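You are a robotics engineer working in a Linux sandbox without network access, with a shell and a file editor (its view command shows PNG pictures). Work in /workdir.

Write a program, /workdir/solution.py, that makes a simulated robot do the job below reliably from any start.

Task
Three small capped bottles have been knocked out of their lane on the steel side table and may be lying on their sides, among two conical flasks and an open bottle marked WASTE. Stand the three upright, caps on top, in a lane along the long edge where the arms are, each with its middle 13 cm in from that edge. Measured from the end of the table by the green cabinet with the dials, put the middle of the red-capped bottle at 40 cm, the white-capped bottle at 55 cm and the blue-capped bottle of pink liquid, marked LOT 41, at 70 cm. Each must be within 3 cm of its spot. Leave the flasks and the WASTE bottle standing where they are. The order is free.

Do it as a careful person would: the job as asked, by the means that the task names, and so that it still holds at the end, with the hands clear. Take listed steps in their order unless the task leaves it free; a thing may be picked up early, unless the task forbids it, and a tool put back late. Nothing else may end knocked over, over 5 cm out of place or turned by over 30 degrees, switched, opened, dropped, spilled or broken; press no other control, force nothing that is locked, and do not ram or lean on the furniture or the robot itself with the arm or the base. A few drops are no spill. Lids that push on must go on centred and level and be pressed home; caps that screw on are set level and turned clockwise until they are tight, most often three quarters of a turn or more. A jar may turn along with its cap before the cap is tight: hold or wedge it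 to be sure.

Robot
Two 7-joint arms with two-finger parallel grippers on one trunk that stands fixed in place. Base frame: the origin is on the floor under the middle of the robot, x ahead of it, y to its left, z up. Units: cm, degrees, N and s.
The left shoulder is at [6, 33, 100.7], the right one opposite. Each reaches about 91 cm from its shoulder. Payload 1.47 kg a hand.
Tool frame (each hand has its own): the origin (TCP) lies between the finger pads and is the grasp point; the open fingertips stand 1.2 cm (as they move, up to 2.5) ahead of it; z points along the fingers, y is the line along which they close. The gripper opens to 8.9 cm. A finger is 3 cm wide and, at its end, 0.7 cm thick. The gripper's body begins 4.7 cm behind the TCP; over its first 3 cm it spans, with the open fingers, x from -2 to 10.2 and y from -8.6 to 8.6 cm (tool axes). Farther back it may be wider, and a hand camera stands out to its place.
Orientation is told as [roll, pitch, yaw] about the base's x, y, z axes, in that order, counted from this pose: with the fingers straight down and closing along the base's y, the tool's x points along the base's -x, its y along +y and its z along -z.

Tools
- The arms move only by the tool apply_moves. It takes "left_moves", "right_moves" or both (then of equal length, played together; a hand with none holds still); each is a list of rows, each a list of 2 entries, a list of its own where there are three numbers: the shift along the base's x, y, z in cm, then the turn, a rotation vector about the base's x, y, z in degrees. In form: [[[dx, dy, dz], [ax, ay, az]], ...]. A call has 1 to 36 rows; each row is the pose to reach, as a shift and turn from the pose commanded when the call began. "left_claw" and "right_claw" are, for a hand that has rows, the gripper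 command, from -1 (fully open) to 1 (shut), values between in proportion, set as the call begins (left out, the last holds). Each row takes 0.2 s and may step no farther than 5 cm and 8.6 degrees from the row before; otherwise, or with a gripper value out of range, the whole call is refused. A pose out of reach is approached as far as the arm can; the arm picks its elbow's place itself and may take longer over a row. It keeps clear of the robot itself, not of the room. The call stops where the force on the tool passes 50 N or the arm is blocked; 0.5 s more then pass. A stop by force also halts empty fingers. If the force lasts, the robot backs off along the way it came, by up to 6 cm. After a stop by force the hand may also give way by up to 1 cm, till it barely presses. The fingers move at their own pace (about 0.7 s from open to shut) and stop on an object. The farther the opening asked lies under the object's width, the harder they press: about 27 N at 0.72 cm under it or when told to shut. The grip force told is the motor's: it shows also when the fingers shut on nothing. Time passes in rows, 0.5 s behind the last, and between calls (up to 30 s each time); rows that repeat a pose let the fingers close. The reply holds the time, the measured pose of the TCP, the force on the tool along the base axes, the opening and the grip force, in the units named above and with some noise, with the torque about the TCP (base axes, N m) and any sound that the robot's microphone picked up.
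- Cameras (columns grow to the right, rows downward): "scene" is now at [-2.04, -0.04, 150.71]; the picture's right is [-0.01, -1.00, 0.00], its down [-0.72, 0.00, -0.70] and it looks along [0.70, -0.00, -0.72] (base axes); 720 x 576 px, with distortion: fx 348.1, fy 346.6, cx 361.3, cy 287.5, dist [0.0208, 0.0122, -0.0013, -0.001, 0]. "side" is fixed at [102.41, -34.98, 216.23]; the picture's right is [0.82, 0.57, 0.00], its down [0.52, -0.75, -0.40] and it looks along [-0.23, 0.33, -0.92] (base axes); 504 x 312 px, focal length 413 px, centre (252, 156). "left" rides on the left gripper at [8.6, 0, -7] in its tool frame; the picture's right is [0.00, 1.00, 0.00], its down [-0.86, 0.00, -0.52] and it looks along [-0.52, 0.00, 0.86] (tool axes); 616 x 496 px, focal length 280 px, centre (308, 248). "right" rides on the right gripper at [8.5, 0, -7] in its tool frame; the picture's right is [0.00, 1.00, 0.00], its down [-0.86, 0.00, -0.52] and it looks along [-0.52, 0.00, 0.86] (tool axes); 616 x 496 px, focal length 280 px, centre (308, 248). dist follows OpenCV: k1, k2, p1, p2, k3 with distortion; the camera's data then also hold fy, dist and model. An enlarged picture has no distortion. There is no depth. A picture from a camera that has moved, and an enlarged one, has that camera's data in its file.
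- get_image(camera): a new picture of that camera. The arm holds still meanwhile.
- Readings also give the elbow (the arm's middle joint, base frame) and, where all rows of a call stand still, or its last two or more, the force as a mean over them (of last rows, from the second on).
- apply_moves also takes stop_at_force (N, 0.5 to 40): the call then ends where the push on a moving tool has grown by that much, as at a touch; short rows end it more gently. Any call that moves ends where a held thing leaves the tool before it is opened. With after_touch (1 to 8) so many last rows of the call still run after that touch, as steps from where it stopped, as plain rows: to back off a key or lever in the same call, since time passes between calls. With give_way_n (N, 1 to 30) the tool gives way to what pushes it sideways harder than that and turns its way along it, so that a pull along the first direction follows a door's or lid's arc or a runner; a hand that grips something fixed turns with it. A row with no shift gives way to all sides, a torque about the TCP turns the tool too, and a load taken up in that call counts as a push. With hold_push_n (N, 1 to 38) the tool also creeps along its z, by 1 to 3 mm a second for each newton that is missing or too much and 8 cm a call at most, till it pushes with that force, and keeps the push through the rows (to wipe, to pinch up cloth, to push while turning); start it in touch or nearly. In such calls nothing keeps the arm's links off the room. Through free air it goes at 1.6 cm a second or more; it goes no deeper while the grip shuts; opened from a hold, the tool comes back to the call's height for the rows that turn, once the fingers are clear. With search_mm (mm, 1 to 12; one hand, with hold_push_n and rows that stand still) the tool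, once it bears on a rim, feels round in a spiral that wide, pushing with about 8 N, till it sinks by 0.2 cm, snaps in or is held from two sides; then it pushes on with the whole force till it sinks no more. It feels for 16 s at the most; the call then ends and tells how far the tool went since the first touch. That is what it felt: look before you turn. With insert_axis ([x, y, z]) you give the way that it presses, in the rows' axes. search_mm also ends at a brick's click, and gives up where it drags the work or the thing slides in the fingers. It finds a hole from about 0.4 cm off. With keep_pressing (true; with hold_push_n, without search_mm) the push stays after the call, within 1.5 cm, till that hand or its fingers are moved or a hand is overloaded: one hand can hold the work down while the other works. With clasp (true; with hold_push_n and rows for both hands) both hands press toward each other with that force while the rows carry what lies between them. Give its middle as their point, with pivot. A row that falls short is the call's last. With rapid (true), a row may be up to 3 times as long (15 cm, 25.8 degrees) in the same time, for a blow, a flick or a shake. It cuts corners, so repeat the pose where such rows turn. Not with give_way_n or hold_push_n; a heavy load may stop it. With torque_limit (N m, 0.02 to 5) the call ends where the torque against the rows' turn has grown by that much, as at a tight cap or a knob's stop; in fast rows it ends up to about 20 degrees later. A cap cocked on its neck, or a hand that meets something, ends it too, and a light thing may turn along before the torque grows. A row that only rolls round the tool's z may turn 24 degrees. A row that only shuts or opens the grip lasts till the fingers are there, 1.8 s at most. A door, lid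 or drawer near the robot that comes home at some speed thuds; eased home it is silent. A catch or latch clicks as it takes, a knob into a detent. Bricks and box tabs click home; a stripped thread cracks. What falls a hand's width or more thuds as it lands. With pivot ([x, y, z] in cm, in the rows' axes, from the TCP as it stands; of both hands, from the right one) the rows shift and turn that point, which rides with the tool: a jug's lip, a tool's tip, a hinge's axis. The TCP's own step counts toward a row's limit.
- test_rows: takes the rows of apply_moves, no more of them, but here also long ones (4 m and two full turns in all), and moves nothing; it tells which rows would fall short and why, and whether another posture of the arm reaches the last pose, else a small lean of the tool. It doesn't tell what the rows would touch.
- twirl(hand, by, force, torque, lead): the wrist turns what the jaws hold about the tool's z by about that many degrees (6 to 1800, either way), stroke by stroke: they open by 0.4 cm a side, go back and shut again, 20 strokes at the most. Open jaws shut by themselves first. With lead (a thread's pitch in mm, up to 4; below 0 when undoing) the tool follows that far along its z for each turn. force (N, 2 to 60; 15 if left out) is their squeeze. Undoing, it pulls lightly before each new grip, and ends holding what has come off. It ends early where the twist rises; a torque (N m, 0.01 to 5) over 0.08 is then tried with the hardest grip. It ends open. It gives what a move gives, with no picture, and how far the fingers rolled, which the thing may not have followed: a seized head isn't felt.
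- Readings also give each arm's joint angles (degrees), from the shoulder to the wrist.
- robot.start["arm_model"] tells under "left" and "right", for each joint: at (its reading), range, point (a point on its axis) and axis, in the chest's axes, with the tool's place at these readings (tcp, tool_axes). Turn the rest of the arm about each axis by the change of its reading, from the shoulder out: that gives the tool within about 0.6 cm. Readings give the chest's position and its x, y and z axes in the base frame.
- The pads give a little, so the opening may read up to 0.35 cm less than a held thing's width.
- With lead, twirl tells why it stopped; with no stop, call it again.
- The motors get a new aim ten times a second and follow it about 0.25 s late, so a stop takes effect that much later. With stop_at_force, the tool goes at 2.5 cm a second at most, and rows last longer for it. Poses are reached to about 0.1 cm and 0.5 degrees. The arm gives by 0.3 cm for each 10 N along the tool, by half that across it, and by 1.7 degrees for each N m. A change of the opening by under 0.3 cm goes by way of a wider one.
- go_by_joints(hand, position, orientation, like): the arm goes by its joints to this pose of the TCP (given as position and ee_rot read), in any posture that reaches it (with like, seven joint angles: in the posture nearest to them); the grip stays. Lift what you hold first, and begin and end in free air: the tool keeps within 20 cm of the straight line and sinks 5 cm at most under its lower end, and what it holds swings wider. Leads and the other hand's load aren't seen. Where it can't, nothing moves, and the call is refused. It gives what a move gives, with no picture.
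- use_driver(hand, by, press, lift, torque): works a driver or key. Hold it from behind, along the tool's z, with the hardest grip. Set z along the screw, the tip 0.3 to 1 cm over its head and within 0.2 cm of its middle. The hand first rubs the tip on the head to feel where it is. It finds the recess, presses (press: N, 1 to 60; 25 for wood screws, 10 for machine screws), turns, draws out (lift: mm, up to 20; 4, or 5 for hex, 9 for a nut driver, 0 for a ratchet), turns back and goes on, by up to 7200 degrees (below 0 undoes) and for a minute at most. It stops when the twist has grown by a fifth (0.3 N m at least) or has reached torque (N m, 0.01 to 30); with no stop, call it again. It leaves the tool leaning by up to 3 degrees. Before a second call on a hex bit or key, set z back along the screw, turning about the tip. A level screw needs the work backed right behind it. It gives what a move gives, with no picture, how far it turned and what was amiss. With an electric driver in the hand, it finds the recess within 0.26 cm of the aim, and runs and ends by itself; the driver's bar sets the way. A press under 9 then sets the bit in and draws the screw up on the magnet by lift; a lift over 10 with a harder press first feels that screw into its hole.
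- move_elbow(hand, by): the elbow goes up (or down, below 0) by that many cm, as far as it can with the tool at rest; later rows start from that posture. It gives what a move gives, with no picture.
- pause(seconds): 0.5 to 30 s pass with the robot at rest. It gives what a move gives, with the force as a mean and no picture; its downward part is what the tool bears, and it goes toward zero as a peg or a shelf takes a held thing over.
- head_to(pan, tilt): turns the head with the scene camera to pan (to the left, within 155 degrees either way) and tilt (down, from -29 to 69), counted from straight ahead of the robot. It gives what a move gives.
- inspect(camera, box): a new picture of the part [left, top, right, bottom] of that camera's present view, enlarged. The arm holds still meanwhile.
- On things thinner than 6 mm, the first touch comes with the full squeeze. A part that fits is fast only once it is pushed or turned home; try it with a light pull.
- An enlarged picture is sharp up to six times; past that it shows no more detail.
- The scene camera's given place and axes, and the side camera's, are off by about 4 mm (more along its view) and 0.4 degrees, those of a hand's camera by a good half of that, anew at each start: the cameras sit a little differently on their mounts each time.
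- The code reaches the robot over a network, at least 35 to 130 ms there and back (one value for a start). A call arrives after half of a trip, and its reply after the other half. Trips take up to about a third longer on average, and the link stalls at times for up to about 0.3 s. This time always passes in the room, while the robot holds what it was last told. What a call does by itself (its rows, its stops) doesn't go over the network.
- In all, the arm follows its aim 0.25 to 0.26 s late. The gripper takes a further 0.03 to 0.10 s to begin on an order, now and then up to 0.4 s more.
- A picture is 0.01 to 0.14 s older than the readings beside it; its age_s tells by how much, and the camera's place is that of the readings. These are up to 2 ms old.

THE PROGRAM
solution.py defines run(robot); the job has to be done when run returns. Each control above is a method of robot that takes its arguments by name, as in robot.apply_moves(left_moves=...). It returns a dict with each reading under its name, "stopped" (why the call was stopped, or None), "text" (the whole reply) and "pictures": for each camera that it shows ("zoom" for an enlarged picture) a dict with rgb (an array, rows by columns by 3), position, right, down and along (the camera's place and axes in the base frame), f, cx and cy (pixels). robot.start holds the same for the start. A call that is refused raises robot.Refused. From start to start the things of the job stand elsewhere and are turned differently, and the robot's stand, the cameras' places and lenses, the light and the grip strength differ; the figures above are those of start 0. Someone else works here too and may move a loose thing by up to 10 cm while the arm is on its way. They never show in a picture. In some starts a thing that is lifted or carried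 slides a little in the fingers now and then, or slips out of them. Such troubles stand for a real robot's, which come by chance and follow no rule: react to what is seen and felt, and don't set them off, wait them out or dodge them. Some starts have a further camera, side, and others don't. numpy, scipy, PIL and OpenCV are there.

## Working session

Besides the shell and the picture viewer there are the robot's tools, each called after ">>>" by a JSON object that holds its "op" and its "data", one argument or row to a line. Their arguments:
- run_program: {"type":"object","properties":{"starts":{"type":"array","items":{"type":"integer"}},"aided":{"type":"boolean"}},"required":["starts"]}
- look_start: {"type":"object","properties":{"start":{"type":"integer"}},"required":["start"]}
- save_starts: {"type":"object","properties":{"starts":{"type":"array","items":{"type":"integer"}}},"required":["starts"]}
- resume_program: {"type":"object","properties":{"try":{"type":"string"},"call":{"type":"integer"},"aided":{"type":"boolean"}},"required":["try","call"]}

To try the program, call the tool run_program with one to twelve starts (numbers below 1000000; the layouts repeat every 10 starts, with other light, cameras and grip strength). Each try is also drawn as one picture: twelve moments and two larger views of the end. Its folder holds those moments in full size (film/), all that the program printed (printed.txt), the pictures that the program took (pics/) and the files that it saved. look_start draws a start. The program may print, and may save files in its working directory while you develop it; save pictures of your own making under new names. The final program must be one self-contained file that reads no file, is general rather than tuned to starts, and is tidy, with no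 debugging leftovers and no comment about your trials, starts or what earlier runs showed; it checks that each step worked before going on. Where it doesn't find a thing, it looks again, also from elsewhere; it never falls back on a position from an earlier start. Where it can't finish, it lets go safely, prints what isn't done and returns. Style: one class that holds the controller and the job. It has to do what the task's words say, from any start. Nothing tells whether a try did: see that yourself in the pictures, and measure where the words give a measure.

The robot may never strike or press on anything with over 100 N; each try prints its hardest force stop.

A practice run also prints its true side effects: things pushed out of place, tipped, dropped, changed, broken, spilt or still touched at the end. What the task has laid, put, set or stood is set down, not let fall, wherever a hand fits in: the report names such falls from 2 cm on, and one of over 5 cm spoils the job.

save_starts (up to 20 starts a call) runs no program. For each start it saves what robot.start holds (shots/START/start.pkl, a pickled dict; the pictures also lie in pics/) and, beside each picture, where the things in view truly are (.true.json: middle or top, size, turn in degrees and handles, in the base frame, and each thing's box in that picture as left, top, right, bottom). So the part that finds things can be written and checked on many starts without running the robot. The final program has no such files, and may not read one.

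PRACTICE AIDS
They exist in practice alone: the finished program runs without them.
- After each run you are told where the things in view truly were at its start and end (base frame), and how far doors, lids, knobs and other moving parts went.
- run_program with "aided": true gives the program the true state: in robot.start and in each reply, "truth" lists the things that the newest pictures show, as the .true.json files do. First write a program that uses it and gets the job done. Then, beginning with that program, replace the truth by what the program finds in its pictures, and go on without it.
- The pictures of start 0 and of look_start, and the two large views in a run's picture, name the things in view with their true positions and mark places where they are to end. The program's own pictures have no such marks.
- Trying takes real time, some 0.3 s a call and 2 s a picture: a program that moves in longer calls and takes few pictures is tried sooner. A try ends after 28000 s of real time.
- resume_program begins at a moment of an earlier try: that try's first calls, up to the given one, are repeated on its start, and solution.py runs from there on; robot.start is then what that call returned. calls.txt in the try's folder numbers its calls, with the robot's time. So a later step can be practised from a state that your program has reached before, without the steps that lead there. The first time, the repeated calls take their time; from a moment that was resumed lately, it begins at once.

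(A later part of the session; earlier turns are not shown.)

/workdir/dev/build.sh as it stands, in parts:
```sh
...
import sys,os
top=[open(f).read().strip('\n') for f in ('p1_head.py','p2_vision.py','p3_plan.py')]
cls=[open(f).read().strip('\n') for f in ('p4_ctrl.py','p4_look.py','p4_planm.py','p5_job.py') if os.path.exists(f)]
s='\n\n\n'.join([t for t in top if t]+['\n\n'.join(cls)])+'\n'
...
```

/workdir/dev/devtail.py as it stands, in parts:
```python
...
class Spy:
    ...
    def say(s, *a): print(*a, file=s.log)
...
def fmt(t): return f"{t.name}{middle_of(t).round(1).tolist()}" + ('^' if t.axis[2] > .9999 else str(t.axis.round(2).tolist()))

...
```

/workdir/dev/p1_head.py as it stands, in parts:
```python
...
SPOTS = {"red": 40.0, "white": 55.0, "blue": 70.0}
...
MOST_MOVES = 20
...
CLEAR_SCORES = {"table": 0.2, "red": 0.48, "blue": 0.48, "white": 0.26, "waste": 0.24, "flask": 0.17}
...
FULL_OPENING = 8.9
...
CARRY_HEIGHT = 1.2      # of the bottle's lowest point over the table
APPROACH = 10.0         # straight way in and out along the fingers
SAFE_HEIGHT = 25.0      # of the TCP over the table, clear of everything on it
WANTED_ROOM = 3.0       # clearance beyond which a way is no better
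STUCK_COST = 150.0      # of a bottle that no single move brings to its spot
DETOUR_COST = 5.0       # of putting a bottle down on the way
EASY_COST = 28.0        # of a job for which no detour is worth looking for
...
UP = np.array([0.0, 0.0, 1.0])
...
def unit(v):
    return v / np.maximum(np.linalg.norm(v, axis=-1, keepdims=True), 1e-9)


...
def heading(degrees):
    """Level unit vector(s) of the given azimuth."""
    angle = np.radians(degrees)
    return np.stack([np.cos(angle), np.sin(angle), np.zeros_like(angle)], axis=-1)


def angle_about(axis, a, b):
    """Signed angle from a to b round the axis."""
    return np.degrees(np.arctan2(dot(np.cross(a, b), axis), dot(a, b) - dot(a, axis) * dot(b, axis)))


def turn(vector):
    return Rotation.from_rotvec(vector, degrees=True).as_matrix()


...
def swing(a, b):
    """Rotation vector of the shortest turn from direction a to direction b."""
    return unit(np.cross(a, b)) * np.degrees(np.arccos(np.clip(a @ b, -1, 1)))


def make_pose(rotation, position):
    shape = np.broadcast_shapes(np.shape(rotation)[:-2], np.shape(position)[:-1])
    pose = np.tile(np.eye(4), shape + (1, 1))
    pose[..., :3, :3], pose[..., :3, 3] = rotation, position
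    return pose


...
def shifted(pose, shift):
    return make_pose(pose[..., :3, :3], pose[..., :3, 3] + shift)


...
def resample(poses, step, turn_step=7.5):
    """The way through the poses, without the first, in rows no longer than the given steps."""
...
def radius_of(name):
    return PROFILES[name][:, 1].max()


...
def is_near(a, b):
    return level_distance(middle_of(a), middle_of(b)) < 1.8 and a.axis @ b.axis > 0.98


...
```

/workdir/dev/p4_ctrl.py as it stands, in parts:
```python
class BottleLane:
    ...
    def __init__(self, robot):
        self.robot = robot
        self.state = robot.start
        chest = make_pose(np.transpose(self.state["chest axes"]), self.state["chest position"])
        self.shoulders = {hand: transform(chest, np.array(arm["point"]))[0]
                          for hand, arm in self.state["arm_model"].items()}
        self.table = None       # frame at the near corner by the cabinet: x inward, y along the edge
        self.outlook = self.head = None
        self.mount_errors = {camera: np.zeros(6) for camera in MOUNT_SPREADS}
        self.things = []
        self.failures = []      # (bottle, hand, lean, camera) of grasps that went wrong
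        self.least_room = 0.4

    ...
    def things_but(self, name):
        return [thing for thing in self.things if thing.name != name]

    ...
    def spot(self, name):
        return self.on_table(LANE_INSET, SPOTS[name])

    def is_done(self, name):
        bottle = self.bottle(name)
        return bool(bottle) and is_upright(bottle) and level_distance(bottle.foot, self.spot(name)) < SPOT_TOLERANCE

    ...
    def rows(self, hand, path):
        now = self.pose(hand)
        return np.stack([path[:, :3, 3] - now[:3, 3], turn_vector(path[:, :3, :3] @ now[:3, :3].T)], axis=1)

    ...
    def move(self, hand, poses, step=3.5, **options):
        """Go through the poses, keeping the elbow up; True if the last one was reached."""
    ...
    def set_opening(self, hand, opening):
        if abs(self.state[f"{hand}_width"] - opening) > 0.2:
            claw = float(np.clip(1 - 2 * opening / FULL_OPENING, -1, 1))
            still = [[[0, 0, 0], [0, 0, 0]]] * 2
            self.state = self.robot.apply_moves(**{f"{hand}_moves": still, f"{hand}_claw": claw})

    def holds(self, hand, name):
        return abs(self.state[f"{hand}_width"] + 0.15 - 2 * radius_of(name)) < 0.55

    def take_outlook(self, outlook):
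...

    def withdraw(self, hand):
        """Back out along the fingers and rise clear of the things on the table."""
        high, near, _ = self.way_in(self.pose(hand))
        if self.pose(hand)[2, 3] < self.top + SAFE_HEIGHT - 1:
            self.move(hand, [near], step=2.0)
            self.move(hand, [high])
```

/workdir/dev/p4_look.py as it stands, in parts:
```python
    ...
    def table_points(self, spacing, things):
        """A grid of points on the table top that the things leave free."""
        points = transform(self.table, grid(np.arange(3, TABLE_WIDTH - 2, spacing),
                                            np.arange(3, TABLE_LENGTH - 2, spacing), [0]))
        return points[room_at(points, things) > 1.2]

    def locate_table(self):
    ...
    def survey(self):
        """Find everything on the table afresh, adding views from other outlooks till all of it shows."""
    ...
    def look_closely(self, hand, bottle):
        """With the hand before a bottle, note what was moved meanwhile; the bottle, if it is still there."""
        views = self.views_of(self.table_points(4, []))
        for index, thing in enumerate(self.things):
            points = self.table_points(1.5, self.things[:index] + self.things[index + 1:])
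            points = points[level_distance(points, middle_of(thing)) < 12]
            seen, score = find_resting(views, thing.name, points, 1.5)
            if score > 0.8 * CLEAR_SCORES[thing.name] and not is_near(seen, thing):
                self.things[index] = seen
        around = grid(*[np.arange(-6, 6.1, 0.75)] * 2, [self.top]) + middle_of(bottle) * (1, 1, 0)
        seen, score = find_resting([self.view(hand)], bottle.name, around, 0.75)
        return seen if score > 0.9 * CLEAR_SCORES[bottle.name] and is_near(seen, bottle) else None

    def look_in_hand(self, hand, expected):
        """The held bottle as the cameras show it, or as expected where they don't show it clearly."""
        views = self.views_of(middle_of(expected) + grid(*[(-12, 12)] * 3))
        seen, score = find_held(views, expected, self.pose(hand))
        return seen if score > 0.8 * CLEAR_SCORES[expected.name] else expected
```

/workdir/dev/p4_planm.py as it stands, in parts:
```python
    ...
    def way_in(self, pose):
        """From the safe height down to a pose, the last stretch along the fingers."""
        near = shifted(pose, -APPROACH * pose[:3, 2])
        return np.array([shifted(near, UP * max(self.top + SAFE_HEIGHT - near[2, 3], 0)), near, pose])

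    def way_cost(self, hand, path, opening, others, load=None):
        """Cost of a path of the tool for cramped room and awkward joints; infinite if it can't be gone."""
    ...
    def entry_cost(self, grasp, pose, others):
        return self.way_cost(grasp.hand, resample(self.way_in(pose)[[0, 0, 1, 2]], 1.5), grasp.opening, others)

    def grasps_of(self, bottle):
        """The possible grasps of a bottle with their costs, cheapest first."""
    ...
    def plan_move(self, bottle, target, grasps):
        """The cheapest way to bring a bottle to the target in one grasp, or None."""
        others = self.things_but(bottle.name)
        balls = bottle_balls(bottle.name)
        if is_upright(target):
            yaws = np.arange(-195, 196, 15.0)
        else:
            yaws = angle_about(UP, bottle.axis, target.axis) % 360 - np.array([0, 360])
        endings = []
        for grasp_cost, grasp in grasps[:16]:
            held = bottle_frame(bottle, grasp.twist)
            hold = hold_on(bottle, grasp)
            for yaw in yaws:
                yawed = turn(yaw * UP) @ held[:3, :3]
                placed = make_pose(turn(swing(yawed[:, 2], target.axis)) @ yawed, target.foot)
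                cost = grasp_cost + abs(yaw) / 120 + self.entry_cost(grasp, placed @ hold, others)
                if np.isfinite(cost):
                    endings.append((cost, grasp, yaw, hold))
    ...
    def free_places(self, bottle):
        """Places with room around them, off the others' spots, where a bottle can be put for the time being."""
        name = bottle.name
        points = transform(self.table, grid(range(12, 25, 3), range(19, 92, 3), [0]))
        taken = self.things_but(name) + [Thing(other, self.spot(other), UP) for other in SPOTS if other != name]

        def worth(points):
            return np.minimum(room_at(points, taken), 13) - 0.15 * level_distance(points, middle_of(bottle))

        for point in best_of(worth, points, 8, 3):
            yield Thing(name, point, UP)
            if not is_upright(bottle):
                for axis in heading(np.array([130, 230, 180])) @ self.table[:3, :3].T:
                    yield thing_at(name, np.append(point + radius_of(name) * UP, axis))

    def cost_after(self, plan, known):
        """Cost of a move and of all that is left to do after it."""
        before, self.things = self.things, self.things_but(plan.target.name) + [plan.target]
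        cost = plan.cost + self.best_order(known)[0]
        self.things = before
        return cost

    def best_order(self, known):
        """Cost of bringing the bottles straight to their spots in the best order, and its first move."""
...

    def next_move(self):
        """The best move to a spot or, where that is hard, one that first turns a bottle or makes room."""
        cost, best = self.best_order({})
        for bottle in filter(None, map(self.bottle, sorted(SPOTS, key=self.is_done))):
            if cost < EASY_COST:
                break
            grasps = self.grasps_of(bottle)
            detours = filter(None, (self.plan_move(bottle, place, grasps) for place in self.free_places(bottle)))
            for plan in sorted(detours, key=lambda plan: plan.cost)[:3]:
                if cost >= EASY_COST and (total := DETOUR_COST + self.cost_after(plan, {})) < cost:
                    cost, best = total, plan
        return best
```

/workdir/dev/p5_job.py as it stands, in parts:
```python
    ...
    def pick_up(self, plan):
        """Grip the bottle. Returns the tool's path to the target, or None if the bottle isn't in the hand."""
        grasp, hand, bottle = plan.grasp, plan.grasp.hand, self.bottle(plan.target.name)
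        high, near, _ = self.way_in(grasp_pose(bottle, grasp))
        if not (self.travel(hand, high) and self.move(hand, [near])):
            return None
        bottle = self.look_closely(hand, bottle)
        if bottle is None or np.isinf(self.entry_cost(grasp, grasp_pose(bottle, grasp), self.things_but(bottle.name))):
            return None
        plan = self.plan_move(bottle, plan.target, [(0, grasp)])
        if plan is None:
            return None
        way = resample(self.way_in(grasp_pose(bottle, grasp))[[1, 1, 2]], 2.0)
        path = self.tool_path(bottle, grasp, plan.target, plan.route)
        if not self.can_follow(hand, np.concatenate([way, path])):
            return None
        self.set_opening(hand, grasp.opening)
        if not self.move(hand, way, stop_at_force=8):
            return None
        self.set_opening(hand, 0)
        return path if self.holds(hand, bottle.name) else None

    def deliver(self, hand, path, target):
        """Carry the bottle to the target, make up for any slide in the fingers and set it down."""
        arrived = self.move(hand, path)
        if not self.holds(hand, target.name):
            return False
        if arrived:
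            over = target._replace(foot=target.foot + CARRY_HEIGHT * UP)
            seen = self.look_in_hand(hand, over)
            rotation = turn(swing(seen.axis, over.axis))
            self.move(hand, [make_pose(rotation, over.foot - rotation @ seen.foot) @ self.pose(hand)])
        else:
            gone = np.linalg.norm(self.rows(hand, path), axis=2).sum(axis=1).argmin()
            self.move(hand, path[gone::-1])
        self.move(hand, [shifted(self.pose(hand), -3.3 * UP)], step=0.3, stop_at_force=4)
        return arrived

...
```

```bash
cd /workdir/dev && cat p2_vision.py
```

```text
# ---------------------------------------------------------------- seeing

def make_view(camera, picture):
    """A picture's projection, its edges (as doubled-angle vectors, at each blur) and its cap colours."""
    focal, rgb = picture["f"], picture["rgb"]
    inner = np.array([[focal, 0, picture["cx"] - 0.5], [0, picture.get("fy", focal), picture["cy"] - 0.5], [0, 0, 1]])
    if "dist" in picture:
        rgb = cv2.undistort(rgb, inner, np.array(picture["dist"], float))
    image = cv2.GaussianBlur(rgb.astype(np.float32), (0, 0), 0.8)
    gx, gy = cv2.Sobel(image, -1, 1, 0) / 8, cv2.Sobel(image, -1, 0, 1) / 8
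    energy = (gx * gx + gy * gy).mean(axis=2)
    unrest = cv2.GaussianBlur(np.sqrt(energy), (0, 0), 4)
    field = np.dstack([(gy * gy - gx * gx).mean(axis=2), -2 * (gx * gy).mean(axis=2)])
    field /= (energy + 1.5 ** 2 + (1.2 * unrest) ** 2)[..., None]
    edges = [cv2.GaussianBlur(field, (0, 0), blur) * float(np.hypot(1, blur / 2.5)) for blur in BLURS]

    red, green, blue = np.moveaxis(image, -1, 0)
    tints = np.dstack([(red - np.maximum(green, blue)) / (red + 15),
                       np.minimum(blue - red, 2 * (blue - green)) / (blue + 15)])
    colours = np.clip((tints - 0.3) / 0.2, 0, 1)
    axes = np.array([picture["right"], picture["down"], picture["along"]])
    return View(camera, np.array(picture["position"]), axes, inner @ axes, focal, edges, colours)


def remounted(view, errors):
    """The view, corrected for its camera's mount error (a shift and a turn in the camera's axes)."""
    shift, vector = errors[view.camera].reshape(2, 3) @ view.axes
    return view._replace(eye=view.eye + shift, lens=view.lens @ turn(vector))


def pixels_of(rays):
    return rays[..., :2] / np.maximum(rays[..., 2:], 0.01)


def sample(image, rays):
    """Values of an image along rays (homogeneous pixels); zero outside the picture."""
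    return cv2.remap(image, np.ascontiguousarray(pixels_of(rays), np.float32), None, cv2.INTER_LINEAR)


def edge_support(view, rays, tangents, blur):
    """How well the picture's edges, blurred by about `blur` cm, run along the tangents at the rays."""
    pixels = blur * view.focal / max(rays[..., 2].mean(), 1)
    field = sample(view.edges[np.abs(np.log(BLURS / pixels)).argmin()], rays)
    x, y = (tangents[..., k] * rays[..., 2] - rays[..., k] * tangents[..., 2] for k in (0, 1))
    return np.minimum((field[..., 0] * (x * x - y * y) + field[..., 1] * 2 * x * y) / (x * x + y * y + 1e-9), 0.6)


def outline(name, across, along):
    """Points, tangents and visibility of a thing's outline, in its frame, for eyes at (across, 0, along).

    A point on a circle shows if the eye's angle over the outward direction there is in the circle's range.
    """
    levels, radii = PROFILES[name].T
    counts = (np.diff(levels) / 1.2 + 0.5).astype(int)
    pieces = [np.linspace(a, b, 2 * n + 1)[1::2] for a, b, n in zip(levels, levels[1:], counts)]
    height = np.tile(np.concatenate(pieces), 2)
    slope = np.tile(np.repeat(np.diff(radii) / np.diff(levels), counts), 2)
    radius = np.interp(height, levels, radii)
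    cos = np.clip((radius + slope * (along - height)) / across, -1, 1)
    sin = np.sqrt(1 - cos ** 2) * np.repeat([1, -1], counts.sum())
    sides = (radius * cos, radius * sin, height, slope * cos, slope * sin, 1, np.abs(cos) < 0.8)

    height, radius, lowest, highest = np.repeat(RINGS[name], 14, axis=0).T
    cos, sin, _ = heading((np.arange(len(height)) + 0.5) * 360 / 14).T
    angle = np.degrees(np.arctan2(along - height, across * cos - radius))
    rings = (radius * cos, radius * sin, height, -sin, cos, 0, (lowest <= angle) & (angle <= highest))
    both = np.concatenate([np.stack(np.broadcast_arrays(*part), axis=-1) for part in (sides, rings)], axis=1)
    return both[..., :3], both[..., 3:6], both[..., 6]


def likeness(view, name, places, blur):
    """How much the view looks like the thing at each place (a row of middle and axis)."""
    _, foot, axis = thing_at(name, places)
    toward_eye = view.eye - foot
    along = dot(toward_eye, axis)[:, None]
    outward = unit(toward_eye - along * axis)
    points, tangents, shown = outline(name, np.maximum(dot(toward_eye, outward), 0.01)[:, None], along)
    lens = np.stack([outward, np.cross(axis, outward), axis], axis=1) @ view.lens.T
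    origin = -toward_eye[:, None] @ view.lens.T
    score = dot(edge_support(view, origin + points @ lens, tangents @ lens, blur), shown) / (shown.sum(axis=1) + 1)
    if name in SPOTS:
        cap = 1.2 * heading(np.arange(0, 360, 60.0)) + UP * (height_of(name) - 0.9)
        score += sample(view.colours, origin + cap @ lens).mean(axis=1) @ CAP_COLOURS[name]
    return score


def thing_at(name, place):
    axis = unit(place[..., 3:])
    return Thing(name, place[..., :3] - axis * height_of(name) / 2, axis)


def climb(score, guesses, steps, scales):
    """Improve each guess by ever shorter steps. `score` takes rows of trials and the steps' scale."""
    moves = grid(*[(0, -1, 1)] * steps.shape[-2]) @ steps
    for scale in scales:
        trials = guesses[:, None] + moves * scale
        scores = score(trials.reshape(-1, trials.shape[2]), scale).reshape(len(trials), -1)
        guesses = trials[np.arange(len(trials)), scores.argmax(axis=1)]
    return guesses, scores.max(axis=1)


def best_of(score, trials, apart, count):
    """The best trials, no two of them within `apart` in all their figures."""
    scores = np.concatenate([score(part) for part in np.array_split(trials, len(trials) // 1500 + 1)])
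    left, chosen = trials[np.argsort(-scores)[:100 * count]], []
    while len(left) and len(chosen) < count:
        chosen.append(left[0])
        left = left[(np.abs(left - left[0]) > apart).any(axis=1)]
    return np.array(chosen)


def table_frame(place):
    """Frame(s) of the table from x, y, z and azimuth of its near corner by the cabinet."""
    return make_pose(turn(place[..., 3:] * UP), place[..., :3])


def table_edges(view, frames):
    """Rays to points along the table's edges, and the edges' tangents there."""
    inward, along, down = np.diag([TABLE_WIDTH, TABLE_LENGTH, -TABLE_THICKNESS])
    starts = np.array([np.zeros(3), down, inward, np.zeros(3), along])[:, None] - TABLE_BEVEL * UP
    runs = np.array([along, along, along, inward, inward])[:, None]
    points = starts + runs * np.linspace(0.03, 0.97, 20)[:, None]
    tangents = np.broadcast_to(unit(runs), points.shape)
    lens = np.swapaxes(view.lens @ frames[..., :3, :3], -1, -2)
    corner = (frames[..., None, :3, 3] - view.eye) @ view.lens.T
    return corner + points.reshape(-1, 3) @ lens, tangents.reshape(-1, 3) @ lens


def find_table(views):
    """The table's place and how well its edges show there."""
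    def score(places, scale=2.0):
        frames, blur = table_frame(places), max(scale / 2, 0.7)
        return np.mean([edge_support(view, *table_edges(view, frames), blur) for view in views], axis=(0, 2))

    trials = grid(range(30, 76, 2), range(-86, -25, 2), range(76, 96, 2), range(-14, 15, 2))
    places, scores = climb(score, best_of(score, trials, 2.5, 40), np.eye(4), (1.5, 1, 1, 0.6, 0.4, 0.25))
    return places[scores.argmax()], scores.max()


def adjust_cameras(views, place):
    """The table's frame and the cameras' mount errors that together best explain the table's edges."""
    def unpack(figures):
        errors = figures[4:].reshape(-1, 6) * list(MOUNT_SPREADS.values())
        return table_frame(place + figures[:4]), dict(zip(MOUNT_SPREADS, errors))

    def edges(figures):
        table, errors = unpack(figures)
        return np.array([table_edges(remounted(view, errors), table) for view in views]).swapaxes(0, 1)

    def misfits(figures, normals, found, weights):
        return np.append(weights * dot(pixels_of(edges(figures)[0]) - found, normals), figures[4:])

    figures = np.zeros(4 + 6 * len(MOUNT_SPREADS))
    for reach in (1.5, 1.0, 0.6):
        rays, tangents = edges(figures)
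        normals = unit(np.cross(rays, tangents) * (1, 1, 0))
        offsets = np.linspace(-reach, reach, 41)
        found, weights = [], []
        for view, ray, tangent, normal in zip(views, rays, tangents, normals):
            support = edge_support(view, ray + offsets[:, None, None] * view.focal * normal, tangent, 0.1)
            best = gaussian_filter1d(support, 1.0, axis=1).argmax(axis=0)
            found.append(pixels_of(ray + offsets[best, None] * view.focal * normal))
            weights.append(0.6 * (support[best, np.arange(len(best))] > 0.3))
        figures = least_squares(misfits, figures, loss="cauchy", args=(normals[..., :2], found, np.array(weights))).x
    return unpack(figures)


def best_match(views, name, trials, spacing, slides, pivot):
    """The best of the trial places, improved by shifts along `slides` and turns about `pivot`, and its score."""
    def score(places, _=None):
        return sum(likeness(view, name, places, 0.4 * spacing) for view in views)

    guesses = best_of(score, trials, np.repeat([1.3, 0.2], 3) * spacing, 30)
    steps = np.zeros((len(guesses), len(slides) + 1, 6))
    steps[:, :-1, :3], steps[:, -1, 3:] = slides, 0.2 * np.cross(pivot, guesses[:, 3:])
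    guesses, _ = climb(score, guesses, steps, spacing * np.array([0.5, 0.33, 0.2]))
    # The views never agree exactly, so each gets a last fit of its own.
    fine = spacing * np.array([0.3, 0.2, 0.13, 0.08])
    places, scores = zip(*(climb(partial(likeness, view, name), guesses, steps, fine) for view in views))
    best = np.mean(scores, axis=0).argmax()
    places, scores = np.array(places)[:, best], np.array(scores)[:, best]
    ranges = np.linalg.norm(places[:, :3] - [view.eye for view in views], axis=1)
    weights = (np.maximum(scores, 0.01) / np.hypot(ranges, 40)) ** 2
    return thing_at(name, np.average(places, axis=0, weights=weights)), scores.mean()


def find_resting(views, name, points, spacing):
    """Where a thing stands or lies, over one of the points on the table, and how well it shows there."""
    rests = [(*UP * height_of(name) / 2, *UP)]
    if name in SPOTS:
        rests += [(*UP * radius_of(name), *axis) for axis in heading(np.arange(0, 360, 10 * spacing))]
    trials = np.pad(points, ((0, 0), (0, 3)))[:, None] + rests
    return best_match(views, name, trials.reshape(-1, 6), spacing, np.eye(2, 3), UP)


def find_held(views, bottle, tool):
    """Where a bottle is that may have slid and swung between the pads, and how well it shows there."""
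    closing, grip = tool[:3, 1], tool[:3, 3]
    slides = grid(np.arange(-3, 3.1, 0.25), np.arange(-2, 2.1, 0.5), np.arange(-40, 41, 5))
    swings = turn(slides[:, 2:] * closing)
    shifts = slides[:, :2] @ [bottle.axis, np.cross(closing, bottle.axis)]
    trials = np.hstack([grip + swings @ (middle_of(bottle) - grip) + shifts, swings @ bottle.axis])
    return best_match(views, bottle.name, trials, 1.0, np.eye(3), closing)
```

```bash
cd /workdir/dev && cat devtail.py run_logged.py ev.sh t_plan.py t_mc.py; cat /tmp/t.py; cat run_*.py | head -50
```

```text
# ================================================================ development only
import pickle, time
NAMES = {'standard bottle': 'red', 'pure water bottle': 'white', 'sample bottle': 'blue'}

class Spy:
    """Logs calls, saves pictures and keeps the latest truth."""
    def __init__(s, robot):
        s.r = robot; s.start = robot.start; s.Refused = robot.Refused; s.n = 0; s.corner = None; s.tag = ''; s.true = {}; s.last = robot.start
        s.log = open('log.txt', 'w', buffering=1); s.note(robot.start); s.group = []
        pickle.dump(robot.start, open('start.pkl', 'wb'))
    def say(s, *a): print(*a, file=s.log)
    def note(s, r):
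        T = r.get('truth') or []
        caps = [np.array(t['centre']) for t in T if t['name'] == 'bottle cap']
        for t in T:
            if t['name'] == 'side table top': s.corner = np.array(t['top']) - [38, 56, 0]
            if t['name'] in NAMES:
                n = NAMES[t['name']]; c = np.array(t['centre']); L = t['size'][2]
                near = [k for k in caps if abs(np.linalg.norm(k - c) - (L / 2 - .62)) < .2]
                if near: ax = unit(near[0] - c)
                elif t['tilt'] < 3: ax = UP
                elif n in s.true: ax = s.true[n].axis
                else: ax = np.array([-1., 0, 0])
                if n not in s.true:
                    s.true[n + '_o'] = Thing('waste' if n == 'white' else 'flask', np.array([c[0] + (15.6 if n == 'white' else 9.8), c[1] + .6, 85]), UP)
                s.true[n] = Thing(n, c - ax * L / 2, ax)
        for t in T:
            if t['name'] in ('waste bottle', 'conical flask'):
                c = np.array(t['centre']); nm = 'waste' if 'waste' in t['name'] else 'flask'
                ks = [k for k in s.true if s.true[k].name == nm]
                if ks:
                    k = min(ks, key=lambda k: np.linalg.norm(s.true[k].foot - c)); s.true[k] = Thing(nm, np.array([c[0], c[1], 85]), UP)
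    def flush(s, tag, **extra):
        pickle.dump(dict(tag=tag, pics=s.group, true=[tuple(t) for t in s.true.values()], corner=getattr(s, 'corner', None), state={k: v for k, v in s.last.items() if k not in ('pictures', 'truth', 'arm_model')}, **extra), open(f'g{s.n:03d}_{tag}.pkl', 'wb'))
        s.say(f'   saved g{s.n:03d}_{tag}', *[fmt(s.true[n]) for n in SPOTS if n in s.true])
        s.n += 1; s.group = []
    def __getattr__(s, name):
        def call(**kw):
            try: r = getattr(s.r, name)(**kw)
            except s.Refused as e:
                s.say('REFUSED', name, e); raise
            if r.get('pictures'):
                s.note(r); p = dict(list(r['pictures'].values())[0]); p['cam'] = kw.get('camera'); p['box'] = kw.get('box'); s.group.append(p)
            elif name == 'test_rows': s.say('  test_rows', r['text'])
            else:
                s.last = r
                h = kw.get('hand') or ('left' if 'left_moves' in kw else 'right')
                extra = [l for l in r['text'].split('\n') if not l.startswith(('left_', 'right_', 'time', 'chest', 'head')) and 'joints allow' not in l]
                extra = ['TOUCH' if 'as much as was asked' in l else l for l in extra]
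                s.say(f"  {r['time']:.1f} {name[:5]} {h[0]}", np.round(r[h + '_position'], 1).tolist(), 'w', r[h + '_width'], 'Fz', r[h + '_force'][2], 'J', np.round(r[h + '_joint angles']).astype(int).tolist(), 'E', np.round(r[h + '_elbow']).astype(int).tolist(), *(['!!'] + extra if extra else []))
            return r
        return call

def fmt(t): return f"{t.name}{middle_of(t).round(1).tolist()}" + ('^' if t.axis[2] > .9999 else str(t.axis.round(2).tolist()))

SCORES = []
_best_match = best_match
def best_match(*a):
    r = _best_match(*a); SCORES.append(r); return r

class Logged(BottleLane):
    def report(self, tag, **extra):
        self.robot.say(' SEEN', tag, '; '.join(f'{fmt(t)} {s:.2f}' for t, s in SCORES))
        self.robot.flush(tag, table=self.table, seen=[(tuple(t), s) for t, s in SCORES], things=[tuple(t) for t in self.things], **extra); SCORES.clear()
    def locate_table(self):
        r = super().locate_table(); self.robot.say('TABLE', r and (self.table[:3, 3].round(2), np.degrees(self.table[1, 0]).round(2))); self.report('table'); return r
    def survey(self):
        super().survey(); self.report('survey')
    def look_closely(self, hand, bottle):
        old = list(self.things); r = super().look_closely(hand, bottle); self.report('near', name=bottle.name, hand=hand)
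        for a, b in zip(old, self.things):
            if a is not b: self.robot.say('EVENT moved', fmt(a), fmt(b))
        if r is None: self.robot.say('EVENT gone', fmt(bottle))
        return r
    def look_in_hand(self, hand, expected):
        r = super().look_in_hand(hand, expected); self.report('held', name=expected.name, hand=hand, expected=tuple(expected))
        d, a = middle_of(r) - middle_of(expected), np.linalg.norm(swing(r.axis, expected.axis))
        self.robot.say('EVENT slid' if np.linalg.norm(d) > .9 or a > 4 else ' hold', d.round(2), a.round(1)); return r
    def carry_out(self, plan):
        self.robot.say('PLAN', fmt(plan.target), round(plan.cost, 1), tuple(plan.grasp), [np.round(x, 1).tolist() for x in plan.route])
        n = len(self.failures); super().carry_out(plan)
        if len(self.failures) > n: self.robot.say('EVENT failure', self.failures[-1])

def seed_of(robot): return int(abs(sum(robot.start['left_position']) * 100 + robot.start['right_position'][0] * 7700))

def run(robot):
    Logged(Spy(robot)).run()
#!/bin/bash
for r in /workdir/runs/$1*; do echo "== $(basename $r) $(grep -c PLAN $r/log.txt) plans, costs $(grep PLAN $r/log.txt | sed -E 's/PLAN (.)[^^]*\^ ([0-9.]+).*/\1\2/' | tr '\n' ' ') touches $(grep -c TOUCH $r/log.txt) heads $(grep -c head_ $r/log.txt) elbows $(grep -c move_ $r/log.txt)"; grep -h "EVENT\|REFUSED\|fall short" $r/log.txt | cut -c1-250; grep '!!' $r/log.txt | grep -v '!! TOUCH$' | cut -c1-330; cat $r/printed.txt; done
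import sys,time; sys.path.insert(0,'/workdir/dev')
from core import *
from util import load
np.set_printoptions(suppress=True,linewidth=200,precision=1)
class R: start=load('/workdir/shots/0/start.pkl')
L={0:((85,0),62.9,-17.6,-1.6,16.5),1:((85,5),70.3,-4.8,11.6,28.6),2:((85,0),63.5,-17.6,-1.5,16.5),3:((85,0),66.9,-17.6,-1.2,16.6),4:((85,0),70.3,-31.8,-13.8,2.1),5:((90,5),75.3,-30.2,-14,3.8),6:((85,-5),70.3,-29.1,-12.2,4.6),7:((90,5),75.3,-26.7,-8.8,7.5),8:((85,0),70.3,-27.1,-9.6,6.9),9:((90,0),75.3,-21.3,-5.3,8.3)}
def layout(k):
    top,x,r,w,b=L[k]; j=BottleLane(R); j.table=make_pose(np.eye(3),(top[0]-38,top[1]-56,85))
    lie=lambda n,x,y: thing_at(n,np.array([x,y,85+radius_of(n),-1,0,0.]))
    st=lambda n,x,y: Thing(n,np.array([x,y,85.]),UP)
    j.things=[lie('red',x,r),lie('blue',x+3.3,b),st('waste',x+15.6,w+1),lie('white',x-.2,w),st('flask',x+10,r+.6),st('flask',x+13.3,b+(5 if k==9 else .5))]
    return j
def fmt(t): return f"{t.name}{middle_of(t)[:2].round(1).tolist()}" + ('^' if t.axis[2] > .99 else '@%d'%np.degrees(np.arctan2(t.axis[1],t.axis[0])))
def play(j,verbose=False):
    out=[]
    for k in range(8):
        p=j.next_move()
        if p is None: break
        out.append(f"{p.target.name[0]}{p.cost:.1f}"+('' if level_distance(p.target.foot,j.spot(p.target.name))<2.2 and is_upright(p.target) else '*')+('L' if p.route[3]>2 else ''))
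        if verbose: print('   ',fmt(p.target),round(p.cost,1),tuple(p.grasp),[np.round(x,1).tolist() for x in p.route])
        j.things=j.things_but(p.target.name)+[p.target]
    return all(map(j.is_done,SPOTS)),out
if __name__=='__main__':
    for k in list(L)[int(sys.argv[1])::2]:
        t0=time.time(); print(k,play(layout(k),True),round(time.time()-t0))
import sys,pickle; sys.path.insert(0,'/workdir/dev')
from t_plan import *
def gap(a,b):
    pr=PROFILES[a.name]; lv=np.linspace(0,pr[-1,0],16); F=frame(a.foot,a.axis,np.array([.3,.5,.8]))
    P=(heading(np.arange(0,360,20.))[None]*np.interp(lv,*pr.T)[:,None,None]+lv[:,None,None]*UP).reshape(-1,3)
    return distance_to(b,transform(F,P)).min()
def scene(seed):
    rng=np.random.default_rng(seed); k=rng.integers(10); j=layout(k); kind=('moved','turned','other','drop')[seed%4]
    order=['red','white','blue'] if k in(0,1) else ['blue','white','red']; n=rng.integers(3)
    for nm in order[:n]: j.things=j.things_but(nm)+[Thing(nm,j.spot(nm),UP)]
    while True:
        t=j.bottle(order[n]) if kind!='other' else [x for x in j.things if x.name!=order[n]][rng.integers(5)]
        m=middle_of(t)+heading(rng.uniform(0,360))*rng.uniform(3,10); ax=t.axis
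        if kind=='turned': ax=turn(UP*rng.uniform(-60,60))@ax
        if kind=='drop': m=j.spot(t.name)+UP*radius_of(t.name)+heading(rng.uniform(0,360))*rng.uniform(0,10); ax=heading(rng.uniform(0,360))
        new=thing_at(t.name,np.r_[m,ax]); rest=[x for x in j.things if x is not t]
        if min(gap(new,o) for o in rest)>0: break
    j.things=rest+[new]; return j,f'{seed} {kind} L{k} n{n} {fmt(new)} gap {min(gap(new,o) for o in rest):.1f}'
if __name__=='__main__':
  for seed in eval(sys.argv[1]):
    j,d=scene(seed); t0=time.time(); print(d,*play(j,len(sys.argv)>2),round(time.time()-t0),flush=True)
import sys; sys.path.insert(0,'/workdir/dev')
from t_mc import *
for seed in eval(sys.argv[1]):
    j,d=scene(seed); print(d); b=j.bottle(d.split()[4].split('[')[0]); g=j.grasps_of(b); print('  ',len(g),[(round(float(c),1),x.hand[0],*map(float,x[1:])) for c,x in g[:16:2]])
    out=[]
    for p in j.free_places(b):
        pl=j.plan_move(b,p,g); out.append(fmt(p)[len(b.name):]+(' %.1f'%pl.cost if pl else ' -'))
    print('  ',out)

def run(robot):
    j = Aided(Spy(robot)); j.begin()
    j.scramble(6, np.random.default_rng(seed_of(robot)))

def run(robot):
    Logged(Spy(robot)).run()

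def run(robot):
    j = Logged(Spy(robot)); j.locate_table(); j.survey()
    if seed_of(robot) % 3 == 0:
        for o in OUTLOOKS[1:]:
            j.take_outlook(o); j.views_of(j.table_points(4, [])); j.report('other')
        j.take_outlook(OUTLOOKS[0])
```

```bash
cd /workdir/dev && mkdir -p bak1 && cp p*.py bak1/ && python3 - <<'PY'
import re
def sub(f,a,b):
    s=open(f).read(); assert s.count(a)==1,(f,a,s.count(a)); open(f,'w').write(s.replace(a,b))
sub('p1_head.py','''WANTED_ROOM = 3.0       # clearance beyond which a way is no better
''','''WANTED_ROOM = 3.0       # clearance beyond which a way is no better
LEAST_ROOMS = (0.4, -0.2, -0.8)     # under zero, the hand may brush a neighbour: the last resort
''')
sub('p1_head.py','STUCK_COST = 150.0 ','STUCK_COST = 300.0 ')
sub('p4_ctrl.py','self.least_room = 0.4','self.least_room = LEAST_ROOMS[0]')
sub('p4_ctrl.py','''    def holds(self, hand, name):
        return abs(self.state[f"{hand}_width"] + 0.15 - 2 * radius_of(name)) < 0.55
''','''    def holds_something(self, hand):
        return self.state[f"{hand}_finger_force"] > 5 and self.state[f"{hand}_width"] > 1.5

    def holds_body(self, hand, name):
        return abs(self.state[f"{hand}_width"] + 0.15 - 2 * radius_of(name)) < 0.55
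''')
s=open('p4_ctrl.py').read(); i=s.index('    def withdraw')
open('p4_ctrl.py','w').write(s[:i]+'''    def withdraw(self, hand, others):
        """Rise clear of the things on the table, first backing out along the fingers where there is room."""
        pose, opening = self.pose(hand), self.state[f"{hand}_width"]
        rise = self.top + SAFE_HEIGHT - pose[2, 3]
        if rise < 1:
            return
        homeward = unit((self.shoulders[hand] - pose[:3, 3]) * (1, 1, 0))
        ways = [self.way_in(pose)[::-1]]
        ways += [shifted(pose, np.outer([0, 0.5, 1], rise * UP + back * homeward)) for back in (0, 8)]
        _, near, high = min(ways, key=lambda way: np.isinf(self.way_cost(hand, resample(way, 1.5), opening, others)))
        self.move(hand, [near], step=2.0)
        self.move(hand, [high])
''')
sub('p4_look.py','''        for index, thing in enumerate(self.things):
            points = self.table_points(1.5, self.things[:index] + self.things[index + 1:])
''','''        for thing in self.things_but(bottle.name):
            points = self.table_points(1.5, [other for other in self.things if other is not thing])
''')
sub('p4_look.py','''            if score > 0.8 * CLEAR_SCORES[thing.name] and not is_near(seen, thing):
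                self.things[index] = seen
''','''            if score > 0.9 * CLEAR_SCORES[thing.name] and not is_near(seen, thing):
                self.things.append(seen)
''')
sub('p4_planm.py','''            yaws = angle_about(UP, bottle.axis, target.axis) % 360 - np.array([0, 360])
''','''            yaws = angle_about(UP, bottle.axis, target.axis) % 360 - np.array([0, 360])
            yaws = yaws[np.abs(yaws) < 210]
''')
sub('p4_planm.py','''                for axis in heading(np.array([130, 230, 180])) @ self.table[:3, :3].T:
''','''                for axis in heading(np.arange(0, 360, 60)):
''')
s=open('p4_planm.py').read(); i=s.index('    def next_move')
open('p4_planm.py','w').write(s[:i]+'''    def detours(self):
        """Moves that put a bottle down on the way, to take it anew or to make room."""
        for bottle in filter(None, map(self.bottle, sorted(SPOTS, key=self.is_done))):
            grasps = self.grasps_of(bottle)
            plans = filter(None, (self.plan_move(bottle, place, grasps) for place in self.free_places(bottle)))
            yield from sorted(plans, key=lambda plan: plan.cost)[:8]

    def next_move(self):
        """The first move of the cheapest way to finish, with as much room as can be had; None if there is none."""
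        for least_room in LEAST_ROOMS:
            self.least_room = least_room
            cost, best = self.best_order({})
            detours = self.detours()
            while cost > EASY_COST and (plan := next(detours, None)):
                if (total := DETOUR_COST + self.cost_after(plan, {})) < cost:
                    cost, best = total, plan
            if cost < STUCK_COST:
                break
        self.least_room -= 0.3      # the next look will differ a little from the last
        return best
''')
s=open('p5_job.py').read(); i=s.index('    def deliver')
s=s[:i].replace('self.holds(hand','self.holds_body(hand')+'''    def straighten(self, grasp, target):
        """Make up for any slide in the fingers, as far as there is room; True if the bottle can be set down."""
        hand, others = grasp.hand, self.things_but(target.name)
        over = target._replace(foot=target.foot + CARRY_HEIGHT * UP)
        for _ in range(3):
            seen = self.look_in_hand(hand, over)
            shift, tilt = over.foot - seen.foot, swing(seen.axis, over.axis)
            for share in (1, 0.75, 0.5, 0.25, 0):
                rotation = turn(share * tilt)
                pose = make_pose(rotation, seen.foot + share * shift - rotation @ seen.foot) @ self.pose(hand)
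                if np.isfinite(self.entry_cost(grasp, shifted(pose, -CARRY_HEIGHT * UP), others)):
                    break
            if (1 - share) * np.linalg.norm(tilt) > STABLE_TILT or not self.move(hand, [pose]):
                return False
            if share < 1 or (np.linalg.norm(shift) < 1 and np.linalg.norm(tilt) < 5):
                break
        return True

    def deliver(self, plan, path):
        """Carry the bottle to just over the target; where that fails, back to where it was, if it is still held."""
        hand = plan.grasp.hand
        if self.move(hand, path[1:]) and self.holds_something(hand) and self.straighten(plan.grasp, plan.target):
            return True
        if self.holds_something(hand):
            gone = np.linalg.norm(self.rows(hand, path), axis=2).sum(axis=1).argmin()
            self.move(hand, shifted(path[gone::-1], 2 * UP))
        return False

    def let_go(self, plan):
        """Lower what the hand holds till it touches down, release it and get clear."""
        hand = plan.grasp.hand
        if self.holds_something(hand):
            self.move(hand, [shifted(self.pose(hand), -3.3 * UP)], step=0.3, stop_at_force=4)
            self.set_opening(hand, plan.grasp.opening)
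        self.withdraw(hand, self.things_but(plan.target.name))
        self.set_opening(hand, FULL_OPENING)

    def carry_out(self, plan):
        try:
            path = self.pick_up(plan)
            if path is None or not self.deliver(plan, path):
                self.failures.append((plan.target.name, *plan.grasp[:3]))
        finally:
            self.let_go(plan)

    def stand_bottles(self):
        """Move one bottle at a time, looking at the whole table before and after."""
        self.survey()
        for _ in range(MOST_MOVES):
            plan = self.next_move()
            if plan is None:
                return
            self.carry_out(plan)
            self.survey()

    def run(self):
        try:
            if self.locate_table():
                self.stand_bottles()
            else:
                print("The table wasn't found.")
        except self.robot.Refused as refusal:
            print(f"The robot refused a call: {refusal}")
        for name in SPOTS:
            if not self.is_done(name):
                print(f"Not done: the {name}-capped bottle isn't seen standing on its spot.")
'''
s=s.replace('return path if self.holds_body','return np.concatenate([way[-1:], path]) if self.holds_body')
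open('p5_job.py','w').write(s)
sub('p1_head.py','''APPROACH = 10.0 ''','''STABLE_TILT = 15.0      # from which a bottle that is let go settles upright
APPROACH = 10.0 ''')
sub('devtail.py','''        for a, b in zip(old, self.things):
            if a is not b: self.robot.say('EVENT moved', fmt(a), fmt(b))
''','''        for b in self.things[len(old):]: self.robot.say('EVENT moved', fmt(b))
''')
sub('devtail.py',"'w', r[h + '_width'],","'w', r[h + '_width'], 'g', r[h + '_finger_force'],")
PY
./build.sh run_logged.py; export OMP_NUM_THREADS=1; (timeout 560 python3 t_mc.py "[7,15,35,59]" v > /tmp/m1.txt &  timeout 560 python3 t_mc.py "[103,107,116,119]" v > /tmp/m2.txt; wait); cat /tmp/m1.txt /tmp/m2.txt
```

```text
956 core.py
    red[65.0, -16.0]^ 4.0 ('right', 25, 1, -5, 8.9) [-90.0, [65.0, -16.0, 0.0], [65.0, -16.0, 0.0], 1.2]
7 drop L9 n1 white[65.5, 2.0]@-45 gap 2.9 False ['r4.0'] 278
15 drop L9 n2 red[70.5, -14.4]@52 gap 7.6 False [] 77
    white[62.0, -29.0]@-59 53.6 ('right', -25, -1, 0, 8.9) [-60.3, [60.9, 3.7, 0.0], [62.0, -29.0, 0.0], 17.7]
    red[68.0, -14.0]^ 0.4 ('left', 25, 1, np.int64(105), 8.9) [0.0, [60.0, -11.0, 0.0], [68.0, -14.0, 0.0], 1.2]
    white[60.0, 4.0]^ 6.0 ('right', 15, 1, -5, 8.9) [45.0, [59.0, -23.8, 0.0], [59.0, -23.8, 0.0], 1.2]
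    red[60.0, -11.0]^ 0.4 ('left', 25, 1, np.int64(180), 8.9) [0.0, [68.0, -14.0, 0.0], [60.0, -11.0, 0.0], 1.2]
    blue[60.0, 19.0]^ 6.3 ('left', 25, 1, 10, 8.9) [75.0, [73.6, 28.6, 0.0], [60.0, 19.0, 0.0], 1.2]
35 drop L1 n1 white[60.9, 3.7]@0 gap 8.8 True ['w53.6*L', 'r0.4*', 'w6.0', 'r0.4', 'b6.3'] 194
```

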